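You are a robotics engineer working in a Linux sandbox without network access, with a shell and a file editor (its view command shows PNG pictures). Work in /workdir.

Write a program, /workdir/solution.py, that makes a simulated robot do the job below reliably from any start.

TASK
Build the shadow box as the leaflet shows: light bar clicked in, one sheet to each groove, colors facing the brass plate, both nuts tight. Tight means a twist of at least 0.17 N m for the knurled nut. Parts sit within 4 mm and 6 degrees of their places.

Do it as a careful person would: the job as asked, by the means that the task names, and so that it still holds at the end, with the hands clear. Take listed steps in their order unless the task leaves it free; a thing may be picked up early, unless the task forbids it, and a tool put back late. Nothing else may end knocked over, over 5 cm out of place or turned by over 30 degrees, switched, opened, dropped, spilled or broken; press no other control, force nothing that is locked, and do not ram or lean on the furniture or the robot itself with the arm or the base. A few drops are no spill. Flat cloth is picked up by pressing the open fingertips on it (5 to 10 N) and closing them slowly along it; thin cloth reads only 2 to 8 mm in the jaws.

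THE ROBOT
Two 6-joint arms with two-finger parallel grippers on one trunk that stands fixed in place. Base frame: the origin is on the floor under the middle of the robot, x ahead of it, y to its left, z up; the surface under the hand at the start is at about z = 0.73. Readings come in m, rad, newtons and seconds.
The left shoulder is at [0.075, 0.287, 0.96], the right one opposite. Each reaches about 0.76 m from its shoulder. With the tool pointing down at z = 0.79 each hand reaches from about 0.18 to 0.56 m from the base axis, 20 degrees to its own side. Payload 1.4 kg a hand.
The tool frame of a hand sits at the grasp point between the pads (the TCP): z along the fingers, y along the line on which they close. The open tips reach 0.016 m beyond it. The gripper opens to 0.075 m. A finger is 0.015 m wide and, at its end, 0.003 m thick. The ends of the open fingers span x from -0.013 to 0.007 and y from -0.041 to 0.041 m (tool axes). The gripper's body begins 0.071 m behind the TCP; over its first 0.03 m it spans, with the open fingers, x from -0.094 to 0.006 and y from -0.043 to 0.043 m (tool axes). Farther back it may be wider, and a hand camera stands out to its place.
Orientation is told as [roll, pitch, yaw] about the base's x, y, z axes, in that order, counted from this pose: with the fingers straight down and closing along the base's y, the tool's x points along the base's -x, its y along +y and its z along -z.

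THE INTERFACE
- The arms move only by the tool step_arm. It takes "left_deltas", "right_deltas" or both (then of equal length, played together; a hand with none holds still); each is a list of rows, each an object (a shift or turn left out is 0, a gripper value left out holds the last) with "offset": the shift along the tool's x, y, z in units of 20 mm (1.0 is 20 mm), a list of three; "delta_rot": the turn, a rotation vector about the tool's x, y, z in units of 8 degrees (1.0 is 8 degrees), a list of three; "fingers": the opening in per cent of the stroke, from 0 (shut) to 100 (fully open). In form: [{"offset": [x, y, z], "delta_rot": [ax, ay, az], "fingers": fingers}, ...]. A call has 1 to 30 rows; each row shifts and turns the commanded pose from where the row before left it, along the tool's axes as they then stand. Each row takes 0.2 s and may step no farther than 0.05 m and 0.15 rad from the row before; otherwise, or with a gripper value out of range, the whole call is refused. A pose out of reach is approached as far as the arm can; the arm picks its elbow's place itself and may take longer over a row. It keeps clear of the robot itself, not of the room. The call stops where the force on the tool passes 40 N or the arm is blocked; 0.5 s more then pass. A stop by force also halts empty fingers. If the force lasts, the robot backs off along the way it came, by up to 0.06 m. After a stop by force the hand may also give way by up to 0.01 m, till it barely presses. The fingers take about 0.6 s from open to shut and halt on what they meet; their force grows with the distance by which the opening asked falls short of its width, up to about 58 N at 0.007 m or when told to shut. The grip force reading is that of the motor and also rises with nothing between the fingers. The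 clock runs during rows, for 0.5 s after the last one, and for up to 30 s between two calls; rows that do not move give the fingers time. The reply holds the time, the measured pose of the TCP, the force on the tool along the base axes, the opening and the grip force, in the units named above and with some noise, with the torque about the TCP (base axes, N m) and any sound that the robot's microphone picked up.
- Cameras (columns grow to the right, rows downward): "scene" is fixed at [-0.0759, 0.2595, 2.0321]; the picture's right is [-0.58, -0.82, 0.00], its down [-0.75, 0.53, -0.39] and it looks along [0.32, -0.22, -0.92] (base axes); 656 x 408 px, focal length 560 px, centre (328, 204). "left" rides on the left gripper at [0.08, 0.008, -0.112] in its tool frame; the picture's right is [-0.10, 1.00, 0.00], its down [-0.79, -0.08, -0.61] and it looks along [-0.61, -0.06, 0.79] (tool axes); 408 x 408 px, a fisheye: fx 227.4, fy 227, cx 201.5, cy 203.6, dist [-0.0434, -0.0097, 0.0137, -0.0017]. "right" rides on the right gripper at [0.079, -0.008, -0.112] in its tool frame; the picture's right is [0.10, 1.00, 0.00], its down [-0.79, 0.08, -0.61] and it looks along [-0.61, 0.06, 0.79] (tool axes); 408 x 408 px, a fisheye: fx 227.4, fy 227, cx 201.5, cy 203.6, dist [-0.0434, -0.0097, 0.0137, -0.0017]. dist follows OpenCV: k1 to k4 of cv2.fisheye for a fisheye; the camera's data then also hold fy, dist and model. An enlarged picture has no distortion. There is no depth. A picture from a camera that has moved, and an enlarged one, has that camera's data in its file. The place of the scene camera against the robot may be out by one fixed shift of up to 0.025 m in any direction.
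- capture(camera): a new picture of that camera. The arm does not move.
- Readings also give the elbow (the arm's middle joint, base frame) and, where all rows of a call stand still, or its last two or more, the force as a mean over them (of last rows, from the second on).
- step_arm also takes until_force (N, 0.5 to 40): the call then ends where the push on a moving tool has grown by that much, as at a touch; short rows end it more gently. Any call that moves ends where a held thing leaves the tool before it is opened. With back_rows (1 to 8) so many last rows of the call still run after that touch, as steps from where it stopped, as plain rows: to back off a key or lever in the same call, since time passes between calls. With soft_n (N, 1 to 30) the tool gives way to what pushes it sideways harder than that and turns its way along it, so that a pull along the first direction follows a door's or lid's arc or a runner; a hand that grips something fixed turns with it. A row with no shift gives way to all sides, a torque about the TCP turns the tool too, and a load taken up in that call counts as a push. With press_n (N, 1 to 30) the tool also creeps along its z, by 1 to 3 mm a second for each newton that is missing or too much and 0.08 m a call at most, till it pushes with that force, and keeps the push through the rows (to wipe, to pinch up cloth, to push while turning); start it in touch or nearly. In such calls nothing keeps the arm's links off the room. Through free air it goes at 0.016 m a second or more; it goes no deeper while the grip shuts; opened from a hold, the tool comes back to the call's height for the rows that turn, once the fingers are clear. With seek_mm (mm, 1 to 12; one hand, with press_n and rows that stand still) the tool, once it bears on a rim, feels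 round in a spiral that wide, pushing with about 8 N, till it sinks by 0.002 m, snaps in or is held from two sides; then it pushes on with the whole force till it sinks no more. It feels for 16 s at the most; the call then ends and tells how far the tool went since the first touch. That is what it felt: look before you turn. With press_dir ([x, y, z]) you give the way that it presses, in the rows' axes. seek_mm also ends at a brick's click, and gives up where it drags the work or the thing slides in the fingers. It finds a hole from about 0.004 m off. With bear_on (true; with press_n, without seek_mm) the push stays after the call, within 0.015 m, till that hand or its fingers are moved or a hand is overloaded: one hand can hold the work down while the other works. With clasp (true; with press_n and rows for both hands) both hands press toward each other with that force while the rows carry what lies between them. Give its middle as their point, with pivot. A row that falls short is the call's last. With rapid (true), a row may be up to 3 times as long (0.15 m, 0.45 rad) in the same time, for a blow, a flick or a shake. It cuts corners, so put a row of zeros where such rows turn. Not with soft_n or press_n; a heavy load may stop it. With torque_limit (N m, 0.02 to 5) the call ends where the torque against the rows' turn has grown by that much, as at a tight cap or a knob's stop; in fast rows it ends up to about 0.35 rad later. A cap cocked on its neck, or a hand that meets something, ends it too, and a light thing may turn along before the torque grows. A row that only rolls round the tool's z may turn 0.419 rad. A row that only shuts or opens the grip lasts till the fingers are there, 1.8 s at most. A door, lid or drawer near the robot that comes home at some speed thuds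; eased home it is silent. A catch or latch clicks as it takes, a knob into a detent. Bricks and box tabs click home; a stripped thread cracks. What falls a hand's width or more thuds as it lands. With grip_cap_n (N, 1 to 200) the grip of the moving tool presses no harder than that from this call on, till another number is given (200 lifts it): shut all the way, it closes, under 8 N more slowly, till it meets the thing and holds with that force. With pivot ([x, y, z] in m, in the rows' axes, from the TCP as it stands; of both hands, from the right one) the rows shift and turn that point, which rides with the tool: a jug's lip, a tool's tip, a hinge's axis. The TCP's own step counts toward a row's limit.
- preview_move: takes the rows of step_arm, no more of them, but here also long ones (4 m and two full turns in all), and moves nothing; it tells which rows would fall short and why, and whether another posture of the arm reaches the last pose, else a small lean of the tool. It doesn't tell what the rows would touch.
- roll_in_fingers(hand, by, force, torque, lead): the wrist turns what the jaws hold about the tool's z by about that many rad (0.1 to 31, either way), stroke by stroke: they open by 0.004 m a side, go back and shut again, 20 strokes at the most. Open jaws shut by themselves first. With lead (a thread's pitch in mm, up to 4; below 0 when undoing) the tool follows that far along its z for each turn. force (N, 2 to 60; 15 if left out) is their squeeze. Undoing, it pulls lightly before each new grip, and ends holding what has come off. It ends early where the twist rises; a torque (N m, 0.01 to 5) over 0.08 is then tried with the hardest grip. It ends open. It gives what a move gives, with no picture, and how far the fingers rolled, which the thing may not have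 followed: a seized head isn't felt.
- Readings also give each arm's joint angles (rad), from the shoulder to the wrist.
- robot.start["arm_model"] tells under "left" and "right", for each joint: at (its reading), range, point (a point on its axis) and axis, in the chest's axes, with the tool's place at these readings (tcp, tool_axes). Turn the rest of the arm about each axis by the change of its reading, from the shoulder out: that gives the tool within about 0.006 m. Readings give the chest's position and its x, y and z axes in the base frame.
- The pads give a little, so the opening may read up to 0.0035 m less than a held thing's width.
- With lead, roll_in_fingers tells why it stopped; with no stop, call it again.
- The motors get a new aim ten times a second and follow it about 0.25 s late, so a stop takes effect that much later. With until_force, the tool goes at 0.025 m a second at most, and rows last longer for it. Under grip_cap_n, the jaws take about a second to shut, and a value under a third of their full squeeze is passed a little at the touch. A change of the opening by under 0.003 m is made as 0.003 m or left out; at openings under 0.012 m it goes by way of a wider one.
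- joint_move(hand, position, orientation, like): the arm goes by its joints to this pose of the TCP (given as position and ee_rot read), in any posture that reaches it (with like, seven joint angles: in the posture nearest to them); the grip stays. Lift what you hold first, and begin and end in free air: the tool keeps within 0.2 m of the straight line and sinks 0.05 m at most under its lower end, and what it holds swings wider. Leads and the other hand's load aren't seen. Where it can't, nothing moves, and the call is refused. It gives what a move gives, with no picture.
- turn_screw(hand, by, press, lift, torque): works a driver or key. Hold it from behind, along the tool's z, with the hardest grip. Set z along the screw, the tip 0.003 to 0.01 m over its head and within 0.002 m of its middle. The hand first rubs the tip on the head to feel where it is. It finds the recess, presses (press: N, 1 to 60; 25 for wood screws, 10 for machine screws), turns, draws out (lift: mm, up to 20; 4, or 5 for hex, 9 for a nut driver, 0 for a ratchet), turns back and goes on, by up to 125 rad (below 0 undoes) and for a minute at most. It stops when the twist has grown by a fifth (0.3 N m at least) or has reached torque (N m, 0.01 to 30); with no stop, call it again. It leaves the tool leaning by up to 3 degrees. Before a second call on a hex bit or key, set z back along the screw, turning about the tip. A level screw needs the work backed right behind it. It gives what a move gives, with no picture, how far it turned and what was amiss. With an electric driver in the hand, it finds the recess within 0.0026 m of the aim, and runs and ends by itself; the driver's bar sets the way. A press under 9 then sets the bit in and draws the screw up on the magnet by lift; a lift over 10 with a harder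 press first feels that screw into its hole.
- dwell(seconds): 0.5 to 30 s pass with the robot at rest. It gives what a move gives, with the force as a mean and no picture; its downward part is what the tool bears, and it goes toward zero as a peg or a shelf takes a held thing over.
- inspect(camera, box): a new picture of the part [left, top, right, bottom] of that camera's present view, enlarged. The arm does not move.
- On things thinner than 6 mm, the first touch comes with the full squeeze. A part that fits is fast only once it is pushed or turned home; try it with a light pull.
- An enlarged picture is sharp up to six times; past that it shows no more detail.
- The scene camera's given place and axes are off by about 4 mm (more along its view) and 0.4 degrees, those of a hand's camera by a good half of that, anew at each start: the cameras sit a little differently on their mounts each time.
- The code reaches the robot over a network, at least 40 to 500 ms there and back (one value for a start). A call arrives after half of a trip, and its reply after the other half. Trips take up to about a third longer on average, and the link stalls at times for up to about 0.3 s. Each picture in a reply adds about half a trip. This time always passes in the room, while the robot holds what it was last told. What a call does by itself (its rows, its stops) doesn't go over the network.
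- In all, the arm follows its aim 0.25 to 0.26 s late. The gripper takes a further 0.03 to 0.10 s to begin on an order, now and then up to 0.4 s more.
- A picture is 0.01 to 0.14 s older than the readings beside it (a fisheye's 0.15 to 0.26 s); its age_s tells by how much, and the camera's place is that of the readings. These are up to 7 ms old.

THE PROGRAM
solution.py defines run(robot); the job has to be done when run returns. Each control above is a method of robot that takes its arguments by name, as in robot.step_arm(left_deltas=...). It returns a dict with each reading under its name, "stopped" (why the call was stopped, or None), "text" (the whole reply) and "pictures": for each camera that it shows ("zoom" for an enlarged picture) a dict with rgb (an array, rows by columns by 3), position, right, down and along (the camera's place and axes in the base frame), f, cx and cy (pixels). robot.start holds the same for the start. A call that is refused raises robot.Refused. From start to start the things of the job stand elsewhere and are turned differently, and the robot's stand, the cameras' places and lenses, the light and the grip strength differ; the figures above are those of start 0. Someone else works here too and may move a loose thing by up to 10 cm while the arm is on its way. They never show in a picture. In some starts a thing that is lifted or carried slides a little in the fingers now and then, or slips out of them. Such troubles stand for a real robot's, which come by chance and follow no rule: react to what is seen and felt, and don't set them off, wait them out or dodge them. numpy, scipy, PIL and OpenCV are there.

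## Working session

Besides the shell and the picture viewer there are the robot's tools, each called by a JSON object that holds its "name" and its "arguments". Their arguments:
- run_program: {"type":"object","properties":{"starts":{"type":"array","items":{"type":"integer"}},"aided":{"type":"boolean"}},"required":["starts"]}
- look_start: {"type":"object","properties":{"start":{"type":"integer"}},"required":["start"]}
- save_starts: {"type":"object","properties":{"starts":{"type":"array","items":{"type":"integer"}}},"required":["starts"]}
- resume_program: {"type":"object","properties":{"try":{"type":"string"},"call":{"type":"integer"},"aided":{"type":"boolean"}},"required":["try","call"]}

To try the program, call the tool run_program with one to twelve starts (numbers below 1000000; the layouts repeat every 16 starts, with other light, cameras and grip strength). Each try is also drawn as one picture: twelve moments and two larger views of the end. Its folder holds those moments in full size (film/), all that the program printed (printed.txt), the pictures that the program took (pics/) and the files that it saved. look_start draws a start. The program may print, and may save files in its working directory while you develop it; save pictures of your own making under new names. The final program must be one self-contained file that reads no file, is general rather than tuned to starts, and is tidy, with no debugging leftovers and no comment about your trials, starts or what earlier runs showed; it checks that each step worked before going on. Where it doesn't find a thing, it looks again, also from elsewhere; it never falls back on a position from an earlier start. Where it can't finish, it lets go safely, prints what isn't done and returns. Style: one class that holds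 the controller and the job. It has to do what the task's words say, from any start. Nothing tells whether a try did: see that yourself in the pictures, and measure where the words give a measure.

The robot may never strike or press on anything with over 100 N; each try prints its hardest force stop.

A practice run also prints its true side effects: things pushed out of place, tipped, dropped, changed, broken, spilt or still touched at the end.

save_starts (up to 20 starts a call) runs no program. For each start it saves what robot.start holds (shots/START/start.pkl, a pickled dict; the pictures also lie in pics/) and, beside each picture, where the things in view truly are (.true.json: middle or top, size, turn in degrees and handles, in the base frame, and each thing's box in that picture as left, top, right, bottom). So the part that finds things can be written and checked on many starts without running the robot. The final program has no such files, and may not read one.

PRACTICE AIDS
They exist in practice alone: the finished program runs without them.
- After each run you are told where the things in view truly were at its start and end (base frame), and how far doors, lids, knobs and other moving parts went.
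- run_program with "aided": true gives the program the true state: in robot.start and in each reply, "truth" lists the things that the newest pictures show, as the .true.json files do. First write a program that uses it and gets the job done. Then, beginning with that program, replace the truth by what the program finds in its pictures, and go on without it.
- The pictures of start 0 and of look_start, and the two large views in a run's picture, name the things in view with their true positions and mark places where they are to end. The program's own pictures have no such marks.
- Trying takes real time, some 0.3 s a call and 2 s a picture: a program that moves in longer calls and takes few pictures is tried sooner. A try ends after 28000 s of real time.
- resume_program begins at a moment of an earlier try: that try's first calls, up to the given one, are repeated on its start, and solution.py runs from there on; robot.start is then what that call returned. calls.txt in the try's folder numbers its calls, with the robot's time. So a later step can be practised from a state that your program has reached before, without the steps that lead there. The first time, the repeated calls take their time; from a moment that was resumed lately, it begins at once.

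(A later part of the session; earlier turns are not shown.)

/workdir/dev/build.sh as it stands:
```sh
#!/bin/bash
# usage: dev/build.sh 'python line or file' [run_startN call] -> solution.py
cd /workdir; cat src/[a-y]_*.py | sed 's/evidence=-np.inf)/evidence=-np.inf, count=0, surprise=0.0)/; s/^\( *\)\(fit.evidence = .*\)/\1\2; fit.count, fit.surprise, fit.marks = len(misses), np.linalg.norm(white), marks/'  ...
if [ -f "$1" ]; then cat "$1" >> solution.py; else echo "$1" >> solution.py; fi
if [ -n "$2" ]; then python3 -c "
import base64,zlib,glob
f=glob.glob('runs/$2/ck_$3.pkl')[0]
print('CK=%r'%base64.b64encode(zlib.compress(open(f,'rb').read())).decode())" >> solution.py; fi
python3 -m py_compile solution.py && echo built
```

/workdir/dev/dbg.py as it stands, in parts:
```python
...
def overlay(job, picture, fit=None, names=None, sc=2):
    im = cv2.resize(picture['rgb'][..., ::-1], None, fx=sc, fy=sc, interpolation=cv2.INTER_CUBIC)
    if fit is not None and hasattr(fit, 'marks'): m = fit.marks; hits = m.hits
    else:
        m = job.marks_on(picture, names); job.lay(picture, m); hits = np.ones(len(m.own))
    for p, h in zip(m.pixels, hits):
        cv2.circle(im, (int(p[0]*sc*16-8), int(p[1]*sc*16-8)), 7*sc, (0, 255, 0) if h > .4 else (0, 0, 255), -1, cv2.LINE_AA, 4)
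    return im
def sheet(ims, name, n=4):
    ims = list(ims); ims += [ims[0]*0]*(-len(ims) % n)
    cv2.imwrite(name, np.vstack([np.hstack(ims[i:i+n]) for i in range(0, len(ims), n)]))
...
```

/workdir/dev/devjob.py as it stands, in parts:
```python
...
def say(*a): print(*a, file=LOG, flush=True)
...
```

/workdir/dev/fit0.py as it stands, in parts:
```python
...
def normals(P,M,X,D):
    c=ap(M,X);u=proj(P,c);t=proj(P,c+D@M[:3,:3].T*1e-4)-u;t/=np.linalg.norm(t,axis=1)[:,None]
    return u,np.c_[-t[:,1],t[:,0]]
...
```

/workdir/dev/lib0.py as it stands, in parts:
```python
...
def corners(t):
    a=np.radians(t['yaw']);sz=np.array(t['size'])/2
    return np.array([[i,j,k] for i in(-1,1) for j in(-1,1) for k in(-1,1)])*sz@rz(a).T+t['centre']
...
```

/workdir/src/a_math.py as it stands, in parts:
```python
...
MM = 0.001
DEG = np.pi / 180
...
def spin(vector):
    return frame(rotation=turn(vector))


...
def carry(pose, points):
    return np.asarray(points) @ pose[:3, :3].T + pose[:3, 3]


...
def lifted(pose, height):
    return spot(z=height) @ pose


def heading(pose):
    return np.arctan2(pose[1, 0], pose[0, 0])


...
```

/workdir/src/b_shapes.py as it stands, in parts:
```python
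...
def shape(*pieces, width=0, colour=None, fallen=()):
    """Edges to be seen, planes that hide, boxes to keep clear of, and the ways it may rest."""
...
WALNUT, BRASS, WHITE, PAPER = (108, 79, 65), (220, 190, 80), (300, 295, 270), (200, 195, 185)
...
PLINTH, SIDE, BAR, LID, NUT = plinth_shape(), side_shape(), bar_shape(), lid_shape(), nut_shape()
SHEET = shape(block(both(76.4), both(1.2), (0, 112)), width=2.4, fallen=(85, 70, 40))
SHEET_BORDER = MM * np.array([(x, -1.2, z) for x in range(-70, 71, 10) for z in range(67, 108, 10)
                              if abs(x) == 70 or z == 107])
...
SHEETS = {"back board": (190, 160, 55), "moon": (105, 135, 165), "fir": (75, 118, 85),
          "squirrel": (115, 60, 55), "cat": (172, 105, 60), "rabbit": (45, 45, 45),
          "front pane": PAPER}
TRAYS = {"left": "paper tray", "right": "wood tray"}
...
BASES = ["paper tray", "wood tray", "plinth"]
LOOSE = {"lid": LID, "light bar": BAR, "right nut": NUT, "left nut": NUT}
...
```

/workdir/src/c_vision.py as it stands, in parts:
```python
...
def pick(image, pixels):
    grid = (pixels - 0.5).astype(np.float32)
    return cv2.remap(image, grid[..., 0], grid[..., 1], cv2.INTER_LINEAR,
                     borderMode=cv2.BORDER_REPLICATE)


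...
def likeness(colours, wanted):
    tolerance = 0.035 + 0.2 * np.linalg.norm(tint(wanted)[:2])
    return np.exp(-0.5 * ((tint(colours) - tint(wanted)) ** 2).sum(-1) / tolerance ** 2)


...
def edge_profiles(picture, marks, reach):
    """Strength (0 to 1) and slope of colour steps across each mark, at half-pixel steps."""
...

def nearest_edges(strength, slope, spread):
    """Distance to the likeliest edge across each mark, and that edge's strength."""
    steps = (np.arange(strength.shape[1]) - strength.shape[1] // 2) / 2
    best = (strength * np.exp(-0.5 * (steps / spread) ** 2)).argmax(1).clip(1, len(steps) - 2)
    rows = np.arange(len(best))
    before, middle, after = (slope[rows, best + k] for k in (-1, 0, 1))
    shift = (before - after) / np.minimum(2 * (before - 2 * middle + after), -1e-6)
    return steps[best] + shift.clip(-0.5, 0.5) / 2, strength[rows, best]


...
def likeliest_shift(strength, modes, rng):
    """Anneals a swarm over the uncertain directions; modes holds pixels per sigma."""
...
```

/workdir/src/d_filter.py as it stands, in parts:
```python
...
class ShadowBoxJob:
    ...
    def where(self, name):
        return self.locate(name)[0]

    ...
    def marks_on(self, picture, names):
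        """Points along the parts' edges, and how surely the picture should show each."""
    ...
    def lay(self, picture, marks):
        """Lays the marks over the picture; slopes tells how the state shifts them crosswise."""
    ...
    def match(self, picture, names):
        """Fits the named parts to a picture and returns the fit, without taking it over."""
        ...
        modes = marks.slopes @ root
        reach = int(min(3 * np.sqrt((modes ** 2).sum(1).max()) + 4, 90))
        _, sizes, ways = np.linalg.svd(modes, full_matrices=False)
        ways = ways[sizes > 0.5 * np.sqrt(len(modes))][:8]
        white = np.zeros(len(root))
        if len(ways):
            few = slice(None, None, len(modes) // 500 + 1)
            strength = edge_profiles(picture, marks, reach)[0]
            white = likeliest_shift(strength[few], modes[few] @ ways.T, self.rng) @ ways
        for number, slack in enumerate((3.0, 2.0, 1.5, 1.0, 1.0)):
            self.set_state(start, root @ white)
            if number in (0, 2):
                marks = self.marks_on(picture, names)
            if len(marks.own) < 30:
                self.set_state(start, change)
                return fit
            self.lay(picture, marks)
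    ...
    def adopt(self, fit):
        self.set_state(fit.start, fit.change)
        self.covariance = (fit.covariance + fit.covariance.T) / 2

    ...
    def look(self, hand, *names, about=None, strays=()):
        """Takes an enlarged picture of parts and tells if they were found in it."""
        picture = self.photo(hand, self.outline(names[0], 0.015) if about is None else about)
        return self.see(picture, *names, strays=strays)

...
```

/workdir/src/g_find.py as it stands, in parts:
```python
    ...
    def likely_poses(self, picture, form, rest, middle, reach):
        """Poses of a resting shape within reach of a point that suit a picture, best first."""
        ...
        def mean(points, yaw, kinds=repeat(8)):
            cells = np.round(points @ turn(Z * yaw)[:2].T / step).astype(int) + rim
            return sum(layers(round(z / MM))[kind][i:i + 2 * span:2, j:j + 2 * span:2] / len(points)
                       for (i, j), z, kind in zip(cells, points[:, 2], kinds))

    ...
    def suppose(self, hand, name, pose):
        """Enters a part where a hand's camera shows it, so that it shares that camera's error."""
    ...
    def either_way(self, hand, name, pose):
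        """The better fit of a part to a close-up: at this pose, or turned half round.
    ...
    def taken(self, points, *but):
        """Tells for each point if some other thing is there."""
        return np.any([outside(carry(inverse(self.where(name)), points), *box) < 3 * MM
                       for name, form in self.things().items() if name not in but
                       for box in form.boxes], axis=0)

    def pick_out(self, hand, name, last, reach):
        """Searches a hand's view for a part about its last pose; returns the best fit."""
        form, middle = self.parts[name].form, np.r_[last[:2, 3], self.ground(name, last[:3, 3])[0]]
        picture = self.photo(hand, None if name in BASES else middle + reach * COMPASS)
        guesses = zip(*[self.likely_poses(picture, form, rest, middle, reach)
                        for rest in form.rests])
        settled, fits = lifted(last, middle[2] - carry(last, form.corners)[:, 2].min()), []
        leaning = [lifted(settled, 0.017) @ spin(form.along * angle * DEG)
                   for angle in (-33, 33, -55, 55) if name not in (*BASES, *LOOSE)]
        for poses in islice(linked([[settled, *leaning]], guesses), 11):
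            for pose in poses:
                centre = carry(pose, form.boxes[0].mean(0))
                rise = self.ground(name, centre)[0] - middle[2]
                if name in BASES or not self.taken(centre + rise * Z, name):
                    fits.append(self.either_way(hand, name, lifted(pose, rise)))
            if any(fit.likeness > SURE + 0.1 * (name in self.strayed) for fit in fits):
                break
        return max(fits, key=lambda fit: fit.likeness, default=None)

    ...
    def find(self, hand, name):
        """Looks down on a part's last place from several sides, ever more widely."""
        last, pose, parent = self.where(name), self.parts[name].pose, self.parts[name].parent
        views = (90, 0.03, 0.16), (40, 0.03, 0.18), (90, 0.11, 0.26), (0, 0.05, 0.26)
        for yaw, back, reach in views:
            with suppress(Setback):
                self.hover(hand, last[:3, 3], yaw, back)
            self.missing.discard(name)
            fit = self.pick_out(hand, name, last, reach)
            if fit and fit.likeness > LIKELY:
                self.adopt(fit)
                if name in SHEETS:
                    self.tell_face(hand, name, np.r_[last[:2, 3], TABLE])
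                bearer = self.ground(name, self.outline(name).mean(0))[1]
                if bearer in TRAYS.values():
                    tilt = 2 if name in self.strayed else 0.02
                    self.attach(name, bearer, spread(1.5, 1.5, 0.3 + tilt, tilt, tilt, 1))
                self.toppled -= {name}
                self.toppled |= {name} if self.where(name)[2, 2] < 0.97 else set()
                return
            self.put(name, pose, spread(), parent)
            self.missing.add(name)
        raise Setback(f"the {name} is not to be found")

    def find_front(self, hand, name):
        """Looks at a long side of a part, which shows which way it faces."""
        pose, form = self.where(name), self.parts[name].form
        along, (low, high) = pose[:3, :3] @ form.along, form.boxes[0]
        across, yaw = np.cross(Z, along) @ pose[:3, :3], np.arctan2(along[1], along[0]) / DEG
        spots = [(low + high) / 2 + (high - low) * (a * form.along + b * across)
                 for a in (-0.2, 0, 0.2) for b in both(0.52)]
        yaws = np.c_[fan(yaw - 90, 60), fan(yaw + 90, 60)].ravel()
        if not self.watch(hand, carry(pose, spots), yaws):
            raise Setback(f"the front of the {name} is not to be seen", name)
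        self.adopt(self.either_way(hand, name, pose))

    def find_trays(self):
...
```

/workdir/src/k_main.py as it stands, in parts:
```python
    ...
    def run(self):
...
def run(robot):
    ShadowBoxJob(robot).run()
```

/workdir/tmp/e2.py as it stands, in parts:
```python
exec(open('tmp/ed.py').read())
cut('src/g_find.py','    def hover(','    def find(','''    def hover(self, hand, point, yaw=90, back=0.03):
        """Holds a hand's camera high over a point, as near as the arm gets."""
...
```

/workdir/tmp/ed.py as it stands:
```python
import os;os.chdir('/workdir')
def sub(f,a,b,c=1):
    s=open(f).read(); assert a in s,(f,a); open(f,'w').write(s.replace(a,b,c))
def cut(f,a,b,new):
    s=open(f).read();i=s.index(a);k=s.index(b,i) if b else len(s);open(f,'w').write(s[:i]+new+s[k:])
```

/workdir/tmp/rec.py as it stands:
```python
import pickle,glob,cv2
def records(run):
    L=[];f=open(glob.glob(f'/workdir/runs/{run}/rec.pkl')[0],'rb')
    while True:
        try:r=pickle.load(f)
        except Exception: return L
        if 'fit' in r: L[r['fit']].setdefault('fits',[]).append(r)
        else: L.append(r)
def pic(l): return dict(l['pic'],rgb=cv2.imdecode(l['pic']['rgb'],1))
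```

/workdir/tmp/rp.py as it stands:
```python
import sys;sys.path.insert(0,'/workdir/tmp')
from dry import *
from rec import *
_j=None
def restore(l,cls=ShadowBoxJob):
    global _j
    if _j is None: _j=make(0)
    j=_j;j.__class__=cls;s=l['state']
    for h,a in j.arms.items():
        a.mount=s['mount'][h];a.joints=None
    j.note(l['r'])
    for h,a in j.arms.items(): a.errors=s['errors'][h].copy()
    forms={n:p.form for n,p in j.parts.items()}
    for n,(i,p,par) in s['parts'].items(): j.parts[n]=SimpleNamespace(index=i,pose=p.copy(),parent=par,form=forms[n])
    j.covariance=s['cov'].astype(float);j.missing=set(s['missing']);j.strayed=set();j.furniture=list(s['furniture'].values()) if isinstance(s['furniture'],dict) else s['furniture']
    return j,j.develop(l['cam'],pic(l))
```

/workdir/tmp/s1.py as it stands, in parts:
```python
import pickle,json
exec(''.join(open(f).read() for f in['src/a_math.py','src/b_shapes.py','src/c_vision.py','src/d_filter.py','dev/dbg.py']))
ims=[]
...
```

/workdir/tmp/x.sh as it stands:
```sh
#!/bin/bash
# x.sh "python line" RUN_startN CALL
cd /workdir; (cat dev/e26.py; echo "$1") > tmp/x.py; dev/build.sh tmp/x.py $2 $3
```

```bash
cd /workdir; cp -r src tmp/src_057; cat > tmp/e1.py <<'EOF'
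exec(open('/workdir/tmp/ed.py').read())
sub('src/b_shapes.py', '''width=2.4, fallen=(85, 70, 40))
''', '''width=2.4, fallen=(90, 80, 65, 40))
# A sheet stands only where it was put, but it may fall flat across the racks.
SHEET.rests[0] = lifted(SHEET.rests[1], 19 * MM)
''')
sub('src/g_find.py', '''                if name in BASES or not self.taken(centre + rise * Z, name):
''', '''                if name in BASES or not self.taken(centre + rise * Z, name, *props):
''')
sub('src/g_find.py', '''        leaning = [lifted(settled, 0.017) @ spin(form.along * angle * DEG)
                   for angle in (-33, 33, -55, 55) if name not in (*BASES, *LOOSE)]
''', '''        props = [] if name in (*BASES, *LOOSE) else TRAYS.values()
        leaning = [lifted(settled, 0.017) @ spin(form.along * angle * DEG)
                   for angle in (-33, 33, -55, 55) if props]
''')
EOF
python3 tmp/e1.py; cat > tmp/t4.py <<'EOF'
import sys;sys.path.insert(0,'/workdir/tmp')
from rp import *
L=records('057_start61');name='squirrel'
j,p=restore(L[2]);j.strayed={name};form=SHEET
middle=np.r_[.284,.237,.735]
for rest in form.rests:
    j,p=restore(L[2]);j.strayed={name}
    for g in list(islice(j.likely_poses(p,form,rest,middle,.16),3)):
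        j,q=restore(L[6]);j.strayed={name};j.missing.discard(name)
        j.suppose('left',name,g);f=j.match(q,[name]);j.adopt(f);w=j.where(name)
        print(np.round(carry(g,SHEET.corners.mean(0))/MM),round(heading(g)/DEG),'->',np.round(carry(w,SHEET.corners.mean(0))/MM),round(heading(w)/DEG),round(np.arccos(w[2,2])/DEG),'%.2f %.2f %.0f'%(f.quality,f.likeness,f.evidence))
EOF
cat tmp/feas.py | head -20; time python3 tmp/t4.py
```

```text
import sys;sys.path.insert(0,'dev')
from off import *
def truth(s):
    th={}
    for c in ['scene','left','right']:
        for t in json.load(open(f'/workdir/shots/{s}/pics/000_{c}.true.json'))['things']: th[(t['name'],tuple(t['centre']))]=t
    return list(th.values())
def world(s):
    j=ShadowBoxJob(SimpleNamespace(start=pickle.load(open(f'/workdir/shots/{s}/start.pkl','rb'))))
    seed_truth(j,truth(s))
    for h,sd in HANDS.items(): j.arms[h].joints=solve(h,frame((0.21, 0.44 * sd, 1.02), pointing(40 * DEG * sd, 10 * DEG)))
    return j
def pin(tip,yaw,tilt,lean=0): return frame(np.array(tip)*MM,pointing(yaw*DEG,tilt*DEG,lean*DEG))@frame(-TIP)
def rep(j,hand,name,params,stations,gap,pref=lambda p:0,ign=()):
    opts=[(pref(p),[s@pin(*p) for s in stations]) for p in params]
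    t=time.time();k,c=j.best_pose(hand,opts,gap,ignore=[name,*ign]);cl=j.gauge(hand,gap,[name,*ign])
    qs=[j.joints_for(hand,p) for p in opts[k][1]]
    return '%s %s c%.2f room %s cl %s'%(name,params[k],c,[round(joint_room(q)/DEG) for q in qs],[round(cl(q)/MM) for q in qs])
if __name__=='__main__':
  for s in map(int,sys.argv[1:]):
[338. 234. 755.] -88 -> [339. 246. 750.] -89 91 0.80 0.60 70
[383. 234. 755.] -92 -> [387. 246. 751.] -89 92 0.76 0.35 73
[338. 252. 755.] 92 -> [338. 250. 758.] 91 92 0.83 0.76 115
[332. 249. 736.] 88 -> [340. 246. 748.] 91 87 0.75 0.55 48
[395. 249. 736.] -92 -> [392. 246. 745.] -89 89 0.58 0.43 16
[146. 213. 736.] -88 -> [143. 209. 742.] -89 86 0.88 0.42 26
[338. 231. 746.] 92 -> [342. 246. 739.] 91 84 0.78 0.51 43
[149. 216. 746.] 92 -> [147. 215. 746.] 91 81 0.56 0.30 9
[392. 231. 746.] -92 -> [394. 246. 740.] -90 83 0.43 0.29 3
[332. 246. 760.] -88 -> [331. 250. 744.] -89 72 0.62 0.37 43
[362. 123. 760.] -176 -> [359. 122. 759.] -179 63 0.48 0.41 8
[380. 234. 760.] 92 -> [382. 250. 764.] 90 64 0.61 0.38 27
[254. 273. 779.] -88 -> [254. 273. 778.] -89 40 0.14 0.11 -37
[254. 255. 779.] -88 -> [255. 245. 779.] -89 40 0.42 0.28 2
[254. 225. 779.] -88 -> [254. 245. 779.] -89 40 0.31 0.27 -11
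real	0m6.429s
user	0m7.494s
sys	0m0.204s
```

```bash
cd /workdir; cat >> tmp/t4.py <<'EOF'
ims=[]
j,p=restore(L[2]);j.strayed={name};g=next(j.likely_poses(p,form,form.rests[0],middle,.16))
j,q=restore(L[6]);j.strayed={name};j.missing.discard(name);j.suppose('left',name,g)
ims.append(overlay(j,q,names=[name]));f=j.match(q,[name]);ims.append(overlay(j,q,f))
sheet(ims,'/workdir/tmp/m.png',2)
EOF
cat dev/off.py; python3 tmp/t4.py | tail -1
```

```text
import pickle,json,time,glob,sys
exec(''.join(open(f).read() for f in sorted(glob.glob('/workdir/src/[a-y]_*.py'))+['/workdir/dev/dbg.py']))
def forms(n):
    if n=="scene": return None
    if n=='plinth': return PLINTH
    if 'side' in n: return SIDE
    if 'nut' in n: return NUT
    if n=='lid': return LID
    if n.endswith('bar'): return BAR
    if n=='paper tray': return PAPER_TRAY
    if n=='wood tray': return WOOD_TRAY
    return SHEET
def load(run):
    L=pickle.load(open(f'/workdir/runs/{run}/log.pkl','rb'))
    s=int(run.split('start')[1])%16
    job=ShadowBoxJob(SimpleNamespace(start=pickle.load(open(f'/workdir/shots/{s}/start.pkl','rb'))))
    return job,L
def restore(job,l):
    job.note(l['r']);s=l['state'];job.covariance=s['cov'].copy()
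    for h,a in job.arms.items():
        a.errors=s['errors'][h].copy()
    h=l['cam'];job.arms[h].mount=s['mount'][h] if 'mount' in s else job.arms[h].mount
    job.parts={n:SimpleNamespace(index=i,pose=p.copy(),parent=par,form=forms(n)) for n,(i,p,par) in s['parts'].items()}
    return job.develop(h,l['pic'])
def rectify(job,pic,pose,u,v,ur,vr,o=(0,0,0),ppm=5,grid=10,g=.7):
    U,V=np.meshgrid(np.arange(ur[0],ur[1],1/ppm),np.arange(vr[0],vr[1],1/ppm))
    pts=(np.array(o)+U[...,None]*u+V[...,None]*v)*MM
    px=project(pic,carry(inverse(job.camera(pic['hand'])[0])@pose,pts))
    im=cv2.remap(pic['rgb'][...,::-1],(px[...,0]-.5).astype(np.float32),(px[...,1]-.5).astype(np.float32),cv2.INTER_CUBIC)
    im=(255*(im/255.)**g).astype(np.uint8);ov=im.copy()
    for a in np.arange(np.ceil(ur[0]/grid)*grid,ur[1],grid):
        x=int((a-ur[0])*ppm);cv2.line(ov,(x,0),(x,9999),(0,255,255));cv2.putText(im,'%g'%a,(x+1,10),0,.35,(0,0,255));cv2.putText(ov,'%g'%a,(x+1,10),0,.35,(0,0,255))
    for a in np.arange(np.ceil(vr[0]/grid)*grid,vr[1],grid):
        y=int((a-vr[0])*ppm);cv2.line(ov,(0,y),(9999,y),(0,255,255));cv2.putText(im,'%g'%a,(0,y-1),0,.35,(0,0,255));cv2.putText(ov,'%g'%a,(0,y-1),0,.35,(0,0,255))
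    return cv2.addWeighted(im,.7,ov,.3,0)
def hcat(ims):
    H=max(i.shape[0] for i in ims);return np.hstack([np.pad(i,((0,H-i.shape[0]),(0,4),(0,0))) for i in ims])
def vcat(ims):
    W=max(i.shape[1] for i in ims);return np.vstack([np.pad(i,((0,4),(0,W-i.shape[1]),(0,0))) for i in ims])
def fit_dims(items, keys, rounds=4, least=.4, extra=spread(1,1,1,.5,.5,.5)):
    """items: (job, record, name). Every picture has its own pose."""
    for it in range(rounds):
        H=np.eye(len(keys))*1e-3;g=np.zeros(len(keys));qs=[];ims=[]
        for job,l,name in items:
            p=restore(job,l);job.loosen(name,extra)
            f=job.match(p,[name]);qs.append(f.quality)
            ims.append(overlay(job,p,f if f.count else None,[name],sc=1))
            if f.quality<least: continue
            job.set_state(f.start,f.change);m=f.marks;job.lay(p,m)
            r=((m.targets-m.pixels)*m.normals).sum(1);px=m.pixels.copy();nr=m.normals.copy()
            E0=job.parts[name].form.edges;J=[]
            T=inverse(job.camera(p['hand'])[0])@job.where(name)
            for k in keys:
                D[k]+=.02;E1=forms(name).edges;D[k]-=.02
                from scipy.spatial import cKDTree
                V1=E1[:,:6].reshape(-1,3);V=V1[cKDTree(V1).query(E0[:,:6].reshape(-1,3))[1]].reshape(-1,6)[m.edge]
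                own=V[:,:3]+m.share[:,None]*(V[:,3:]-V[:,:3])
                J.append(((project(p,carry(T,own))-px)*nr).sum(1)/.02)
            J=np.array(J).T;val,vec=np.linalg.eigh(job.covariance);root=vec*np.sqrt(val.clip(0))
            A=m.slopes@root;noise=np.hypot(.35,.12*MM*m.scales);w=m.strength/(1+(r/noise/1.5)**2/2)**2/noise**2/6
            Hx=np.eye(len(root))*.2+A.T@(A*w[:,None]);K=(J*w[:,None]).T@A@np.linalg.inv(Hx)
            H+=J.T@(J*w[:,None])-K@A.T@(J*w[:,None]);g+=J.T@(w*r)-K@A.T@(w*r)
        d=np.linalg.solve(H,g).clip(-1.5,1.5)*1.3;sd=np.sqrt(np.diag(np.linalg.inv(H)))
        for k,v in zip(keys,d): D[k]+=v
        print(np.round(np.mean(qs),3),' '.join('%s=%.2f(%.2f)'%(k,D[k],s) for k,s in zip(keys,sd)))
    return ims
def plot(series,lim,marks=(),W=1500,H=170,grid=10):
    im=np.full((H,W,3),255,np.uint8);n=len(series[0]);fx=lambda i:int(20+i*(W-30)/n);fy=lambda v:int(np.clip(H/2-v/lim*H/2,-5,H+5))
    for v in np.arange(-(lim//grid)*grid,lim,grid): cv2.line(im,(0,fy(v)),(W,fy(v)),(0,0,0) if v==0 else (210,210,210));cv2.putText(im,'%g'%v,(0,fy(v)),0,.3,(0,0,0))
    for i in marks: cv2.line(im,(fx(i),0),(fx(i),H),(0,160,0))
    for s,c in zip(series,[(200,0,0),(0,0,255),(0,160,0),(160,0,160)]):
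        for i,v in enumerate(s): cv2.circle(im,(fx(i),fy(v)),2,c,-1)
    im[-2:]=0;return im
[254. 225. 779.] -88 -> [254. 245. 779.] -89 40 0.31 0.27 -11Traceback (most recent call last):
  File "/workdir/tmp/t4.py", line 15, in <module>
    ims.append(overlay(j,q,names=[name]));f=j.match(q,[name]);ims.append(overlay(j,q,f))
                                                                         ~~~~~~~^^^^^^^
  File "<string>", line 2094, in overlay
  File "<string>", line 767, in marks_on
TypeError: 'NoneType' object is not iterable
```

View /workdir/tmp/m.png

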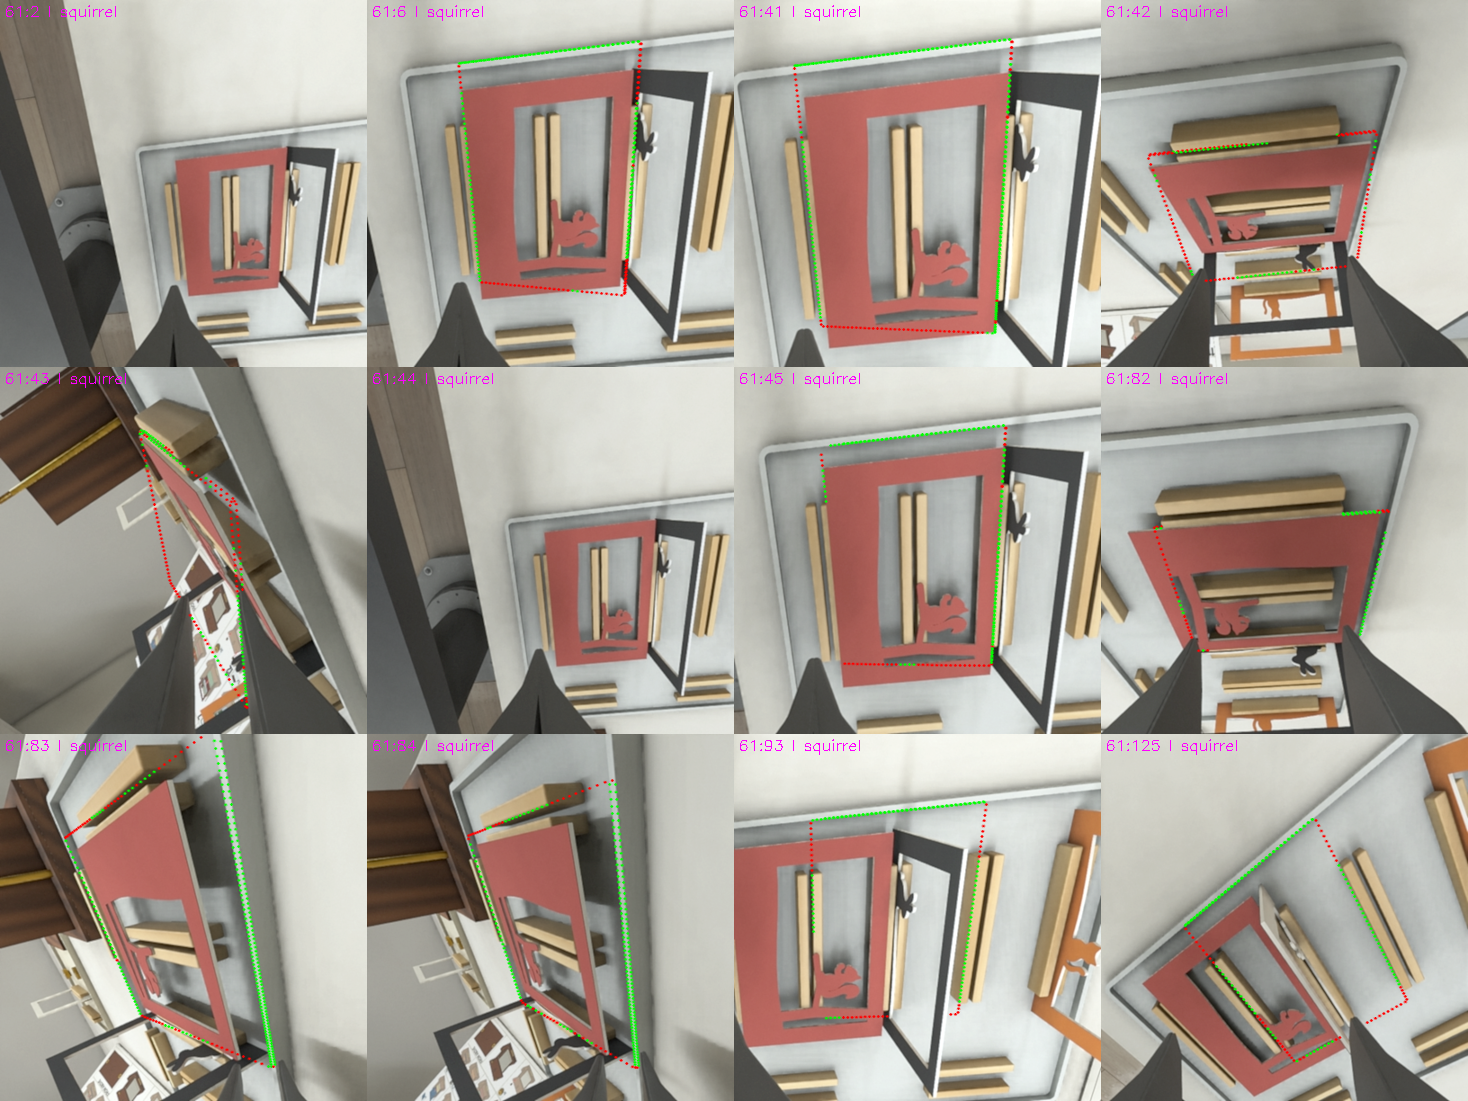

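```bash
cd /workdir; python3 - <<'EOF'
exec(open('/workdir/tmp/ed.py').read())
sub('dev/off.py',"exec(''.join(open(f).read() for f in sorted(glob.glob('/workdir/src/[a-y]_*.py'))+['/workdir/dev/dbg.py']))",
"exec(''.join(open(f).read() for f in sorted(glob.glob('/workdir/src/[a-y]_*.py'))+['/workdir/dev/dbg.py']).replace('        fit.evidence = ','        fit.marks = marks; fit.evidence = '))")
EOF
python3 tmp/t4.py | tail -1
```

```text
[254. 225. 779.] -88 -> [254. 245. 779.] -89 40 0.31 0.27 -11
```

View /workdir/tmp/m.png

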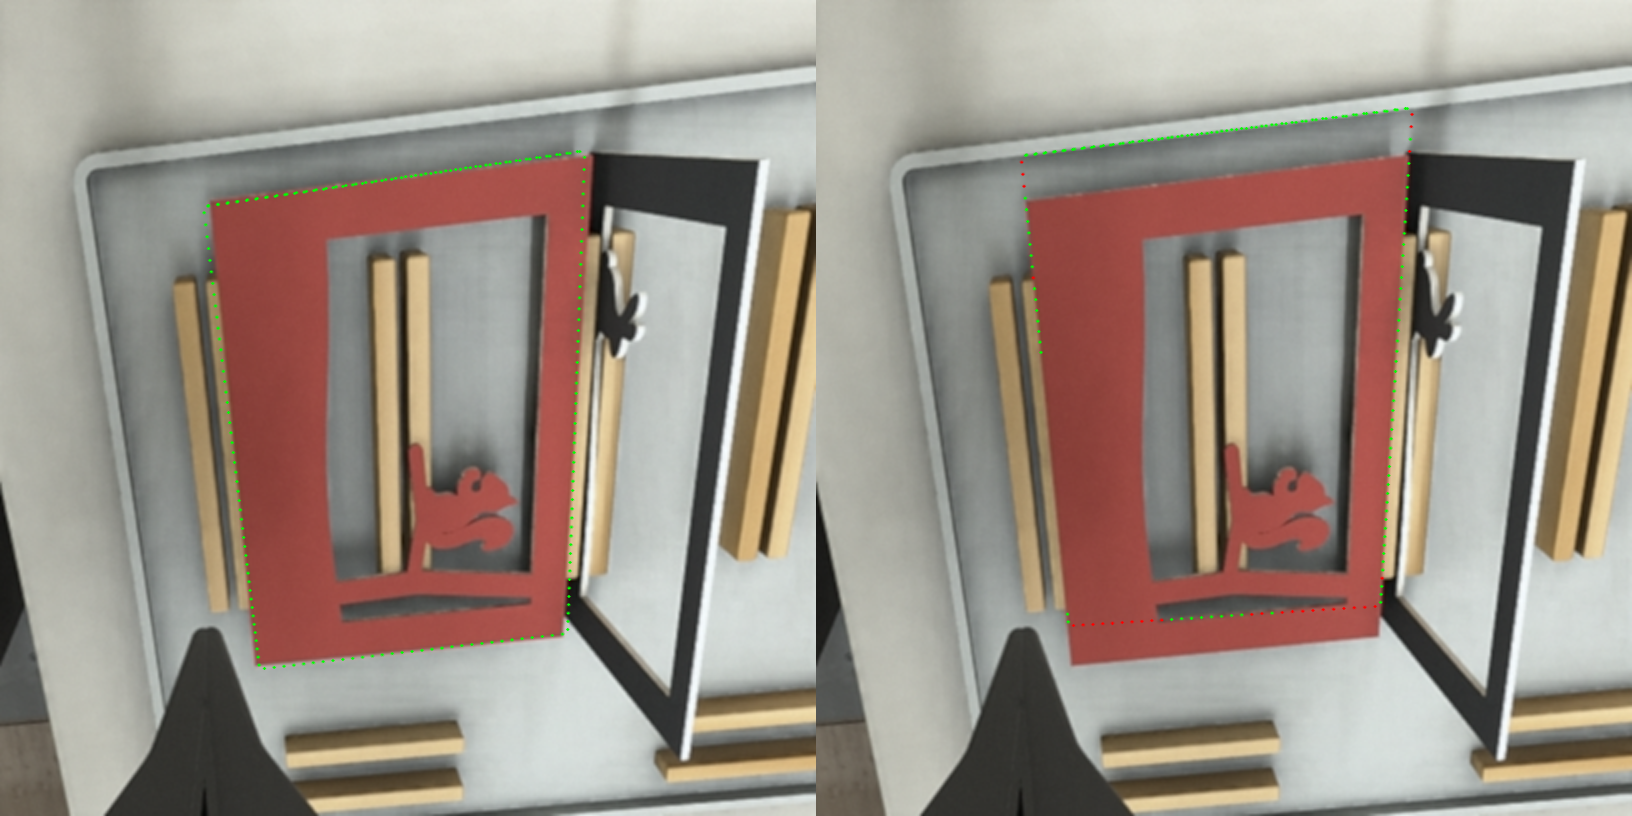

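```bash
cd /workdir; cat > tmp/t5.py <<'EOF'
import sys;sys.path.insert(0,'/workdir/tmp')
from rp import *
L=records('057_start61');name='squirrel';form=SHEET
middle=np.r_[.284,.237,.735]
j,p=restore(L[2]);j.strayed={name};g=next(j.likely_poses(p,form,form.rests[0],middle,.16))
j,q=restore(L[6]);j.strayed={name};j.missing.discard(name);j.suppose('left',name,g)
m=j.marks_on(q,[name]);j.lay(q,m);s,sl=edge_profiles(q,m,40)
print(len(s),q['grain']);
mid=s.shape[1]//2
print(np.round(s[:,mid-12:mid+13].max(1),1)[::3]);print((s[:,mid-12:mid+13].argmax(1)-12)[::3]);print(np.round(m.own[::3]/MM).astype(int).tolist())
values, vectors = np.linalg.eigh(j.covariance);root = vectors * np.sqrt(values.clip(0));modes=m.slopes@root
_, sizes, ways = np.linalg.svd(modes, full_matrices=False);print(sizes[:8]/np.sqrt(len(modes)))
cv2.imwrite('/workdir/tmp/m.png',cv2.resize((s*255).astype(np.uint8),None,fx=4,fy=3,interpolation=cv2.INTER_NEAREST))
EOF
python3 tmp/t5.py | cut -c1-900
```

```text
203 1.0181408
[0.8 0.9 0.9 0.9 0.9 0.9 0.9 0.9 0.8 0.8 0.8 0.7 0.7 0.7 0.9 0.9 0.  0.7 0.5 0.6 0.7 0.7 0.6 0.6 0.6 0.6 0.7 0.7 0.6 0.8 0.8 0.8 0.8 0.8 0.8 0.8 0.8 0.8 0.8 0.  0.7 0.6 0.6 0.7 0.6 0.7 0.6 0.6 0.6
 0.6 0.6 0.6 0.8 0.6 0.6 0.8 0.8 0.8 0.8 0.8 0.8 0.8 0.8 0.8 0.8 0.7 0.8 0.8]
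[ -4  -3  12   8   9  10  11  12  12   2   2   3   4   5   7   8 -12  -3  -2  -3  -2  -2   0   1   2   2   4   4   3  -3  -2  -1  -1   0   1   1   2   3   3 -12  -4  -2  -3  -3  -1  -1   1   1   2
   3   3   3  -6  -6  -5   7   8   9   9  10  10  11   1  12   2   2   3   4]
[[75, 1, 0], [65, 1, 0], [56, 1, 0], [46, 1, 0], [37, 1, 0], [27, 1, 0], [18, 1, 0], [8, 1, 0], [-2, 1, 0], [-11, 1, 0], [-21, 1, 0], [-30, 1, 0], [-40, 1, 0], [-49, 1, 0], [-59, 1, 0], [-68, 1, 0], [-76, -1, 111], [-76, -1, 102], [-76, -1, 93], [-76, -1, 84], [-76, -1, 75], [-76, -1, 66], [-76, -1, 57], [-76, -1, 49], [-76, -1, 40], [-76, -1, 31], [-76, -1, 22], [-76, -1, 13], [-76, -1, 4], [76, 1, 5], [76, 1, 16], [76, 1, 27], [76, 1, 38], [76, 1, 49], [76, 1, 60], [76, 1, 70], [76, 1, 81], [76, 1, 92], [76, 1, 103], [-76, 1, 111], [-76, 1, 102], [-76, 1, 93], [-76, 1, 85], [-76, 1, 76], [-76, 1, 67], [-76, 1, 59], [-76, 1, 50], [-76, 1, 42], [-76, 1, 33], [-76, 1, 24], [-76, 1, 16], [-76, 1, 7], [-75, 1, 112], [-65, 1, 112], [-55, 1, 112], [-46, 1, 112], [-36, 1, 112], [-26, 1, 112], [-16, 1, 112], [-7, 1, 112], [3, 1, 112], [13, 1, 112], [23, 1, 112], [33, 1, 112], [42, 1, 112], [52,
[11.37  7.41  4.24  2.22  0.93  0.66  0.    0.  ]
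```

View /workdir/tmp/m.png

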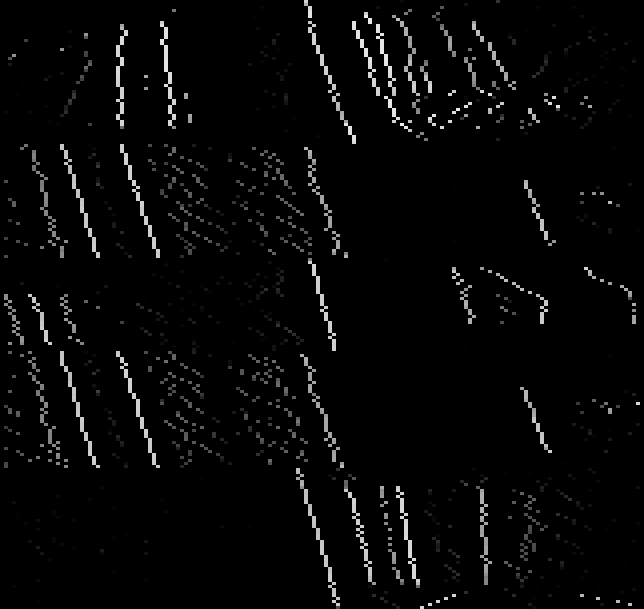

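```bash
cd /workdir; cat > tmp/e1.py <<'EOF'
exec(open('/workdir/tmp/ed.py').read())
sub('src/c_vision.py', '''def nearest_edges(''', '''def sheet_borders(picture, marks, reach, colour):
    """Weights for edge_profiles: high where a sheet's colour, or else its white, lies within."""
    steps = np.arange(-2 * reach, 2 * reach + 1) / 2
    inward = np.sign((marks.normals * (marks.pixels.mean(0) - marks.pixels)).sum(1))
    inner, outer = (pick(picture["smooth"], marks.pixels[:, None] + marks.normals[:, None]
                         * (steps + shift * inward[:, None])[..., None]) for shift in (2.5, -2.5))
    painted = (likeness(inner, colour) > 0.3) & (likeness(outer, colour) < 0.3)
    if colour == PAPER or painted.any(1).mean() < 0.5:
        painted = (likeness(inner, PAPER) > 0.3) & (inner.sum(2) > outer.sum(2))
    return 0.3 + 0.7 * painted


def nearest_edges(''')
sub('src/d_filter.py', '''            white = likeliest_shift(''', '''            if len(names) == 1 and names[0] in self.strayed & SHEETS.keys():
                strength *= sheet_borders(picture, marks, reach, SHEETS[names[0]])
            white = likeliest_shift(''')
EOF
python3 tmp/e1.py; python3 tmp/t4.py
```

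```text
[338. 234. 755.] -88 -> [338. 234. 756.] -89 90 0.93 0.93 109
[383. 234. 755.] -92 -> [396. 234. 756.] -89 91 0.57 0.57 43
[338. 252. 755.] 92 -> [338. 234. 756.] 91 90 0.93 0.93 109
[332. 249. 736.] 88 -> [338. 252. 751.] 91 83 0.73 0.61 58
[395. 249. 736.] -92 -> [393. 234. 747.] -90 87 0.40 0.35 0
[146. 213. 736.] -88 -> [143. 209. 742.] -89 86 0.87 0.42 26
[338. 231. 746.] 92 -> [337. 234. 755.] 91 90 0.90 0.90 87
[149. 216. 746.] 92 -> [147. 215. 746.] 91 81 0.56 0.30 9
[392. 231. 746.] -92 -> [396. 234. 748.] -90 83 0.52 0.52 21
[332. 246. 760.] -88 -> [335. 234. 749.] -90 70 0.56 0.55 34
[362. 123. 760.] -176 -> [361. 121. 759.] -179 64 0.35 0.16 -4
[380. 234. 760.] 92 -> [393. 235. 766.] 90 65 0.52 0.45 30
[254. 273. 779.] -88 -> [252. 272. 778.] -87 41 0.11 0.10 -37
[254. 255. 779.] -88 -> [255. 249. 779.] -89 40 0.41 0.28 2
[254. 225. 779.] -88 -> [254. 249. 779.] -89 40 0.33 0.28 -9
```

```bash
cd /workdir; cat > tmp/e1.py <<'EOF'
exec(open('/workdir/tmp/ed.py').read())
sub('src/g_find.py', '''        self.adopt(self.either_way(hand, name, pose))
''', '''        if name in SHEETS:
            self.look(hand, name)
        else:
            self.adopt(self.either_way(hand, name, pose))
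''')
EOF
python3 tmp/e1.py; tmp/x.sh "COUNT=1;DROPS={'squirrel':[6]}" 054_start61 334
```

```text
built
```

{"name": "resume_program", "arguments": {"try": "054_start61", "call": 334, "aided": true}}

```text
start 61: the program ran to its end; ended at 704 s after 80 calls; force stops 0; side effects: none; picture: runs/058_start61/film.png
truly, at the start (base frame, m): shadow box plinth middle [0.424, -0.09, 0.813], turned -104.0 degrees; grooved side middle [0.335, 0.095, 0.801], turned -90.0 degrees; grooved side middle [0.485, 0.095, 0.801], turned -90.0 degrees; rabbit paper-cut middle [0.412, 0.228, 0.791], turned -90.0 degrees; cat paper-cut middle [0.536, 0.228, 0.791], turned -90.0 degrees; squirrel paper-cut middle [0.288, 0.228, 0.791], turned -90.0 degrees; fir paper-cut middle [0.474, 0.228, 0.791], turned -90.0 degrees; moon paper-cut middle [0.349, 0.228, 0.791], turned -90.0 degrees; front pane middle [0.489, -0.4, 0.791], turned -90.0 degrees; back board middle [0.539, -0.4, 0.791], turned -90.0 degrees; shadow box lid middle [0.327, -0.4, 0.753], turned -90.0 degrees; light bar middle [0.434, -0.4, 0.744], turned -90.0 degrees; knurled nut middle [0.43, -0.289, 0.742], turned 80.0 degrees; knurled nut middle [0.456, -0.489, 0.742], turned 117.0 degrees; paper-cut tray middle [0.41, 0.19, 0.742], turned -90.0 degrees; woodwork tray middle [0.41, -0.4, 0.742], turned -90.0 degrees
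truly, at the end (base frame, m): shadow box plinth middle [0.292, -0.081, 0.813], turned -91.0 degrees; grooved side middle [0.294, -0.003, 0.805], turned -91.0 degrees; grooved side middle [0.29, -0.159, 0.805], turned 89.0 degrees; rabbit paper-cut middle [0.412, 0.228, 0.791], turned -90.0 degrees; cat paper-cut middle [0.536, 0.228, 0.791], turned -90.0 degrees; squirrel paper-cut middle [0.292, -0.08, 0.813], turned -92.0 degrees; fir paper-cut middle [0.306, -0.083, 0.813], turned -92.0 degrees; moon paper-cut middle [0.32, -0.081, 0.813], turned -91.0 degrees; front pane middle [0.489, -0.4, 0.791], turned -90.0 degrees; back board middle [0.334, -0.081, 0.813], turned -91.0 degrees; shadow box lid middle [0.327, -0.4, 0.753], turned -90.0 degrees; light bar middle [0.327, -0.081, 0.762], turned -91.0 degrees; knurled nut middle [0.43, -0.289, 0.742], turned 80.0 degrees; knurled nut middle [0.456, -0.489, 0.742], turned 117.0 degrees; woodwork tray middle [0.41, -0.4, 0.742], turned -90.0 degrees; paper-cut tray middle [0.41, 0.19, 0.742], turned -90.0 degrees
Setback: the left arm has stopped: out of reach.
slide in the squirrel True
```

```bash
cd /workdir; cat > dev/e27.py <<'EOF'
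STOP = 13; PEEK = True
def body(j):
    r = np.random.default_rng(int(abs(j.robot.start['left_position'][0] * 1e5 + j.robot.start['right_position'][1] * 1e6)))
    for n in r.choice(list(SHEETS), 3, replace=False): DROPS[str(n)] = [int(r.integers(3, 9))]
    say('@@ drops', DROPS); j.run()
EOF
dev/build.sh dev/e27.py
```

```text
built
```

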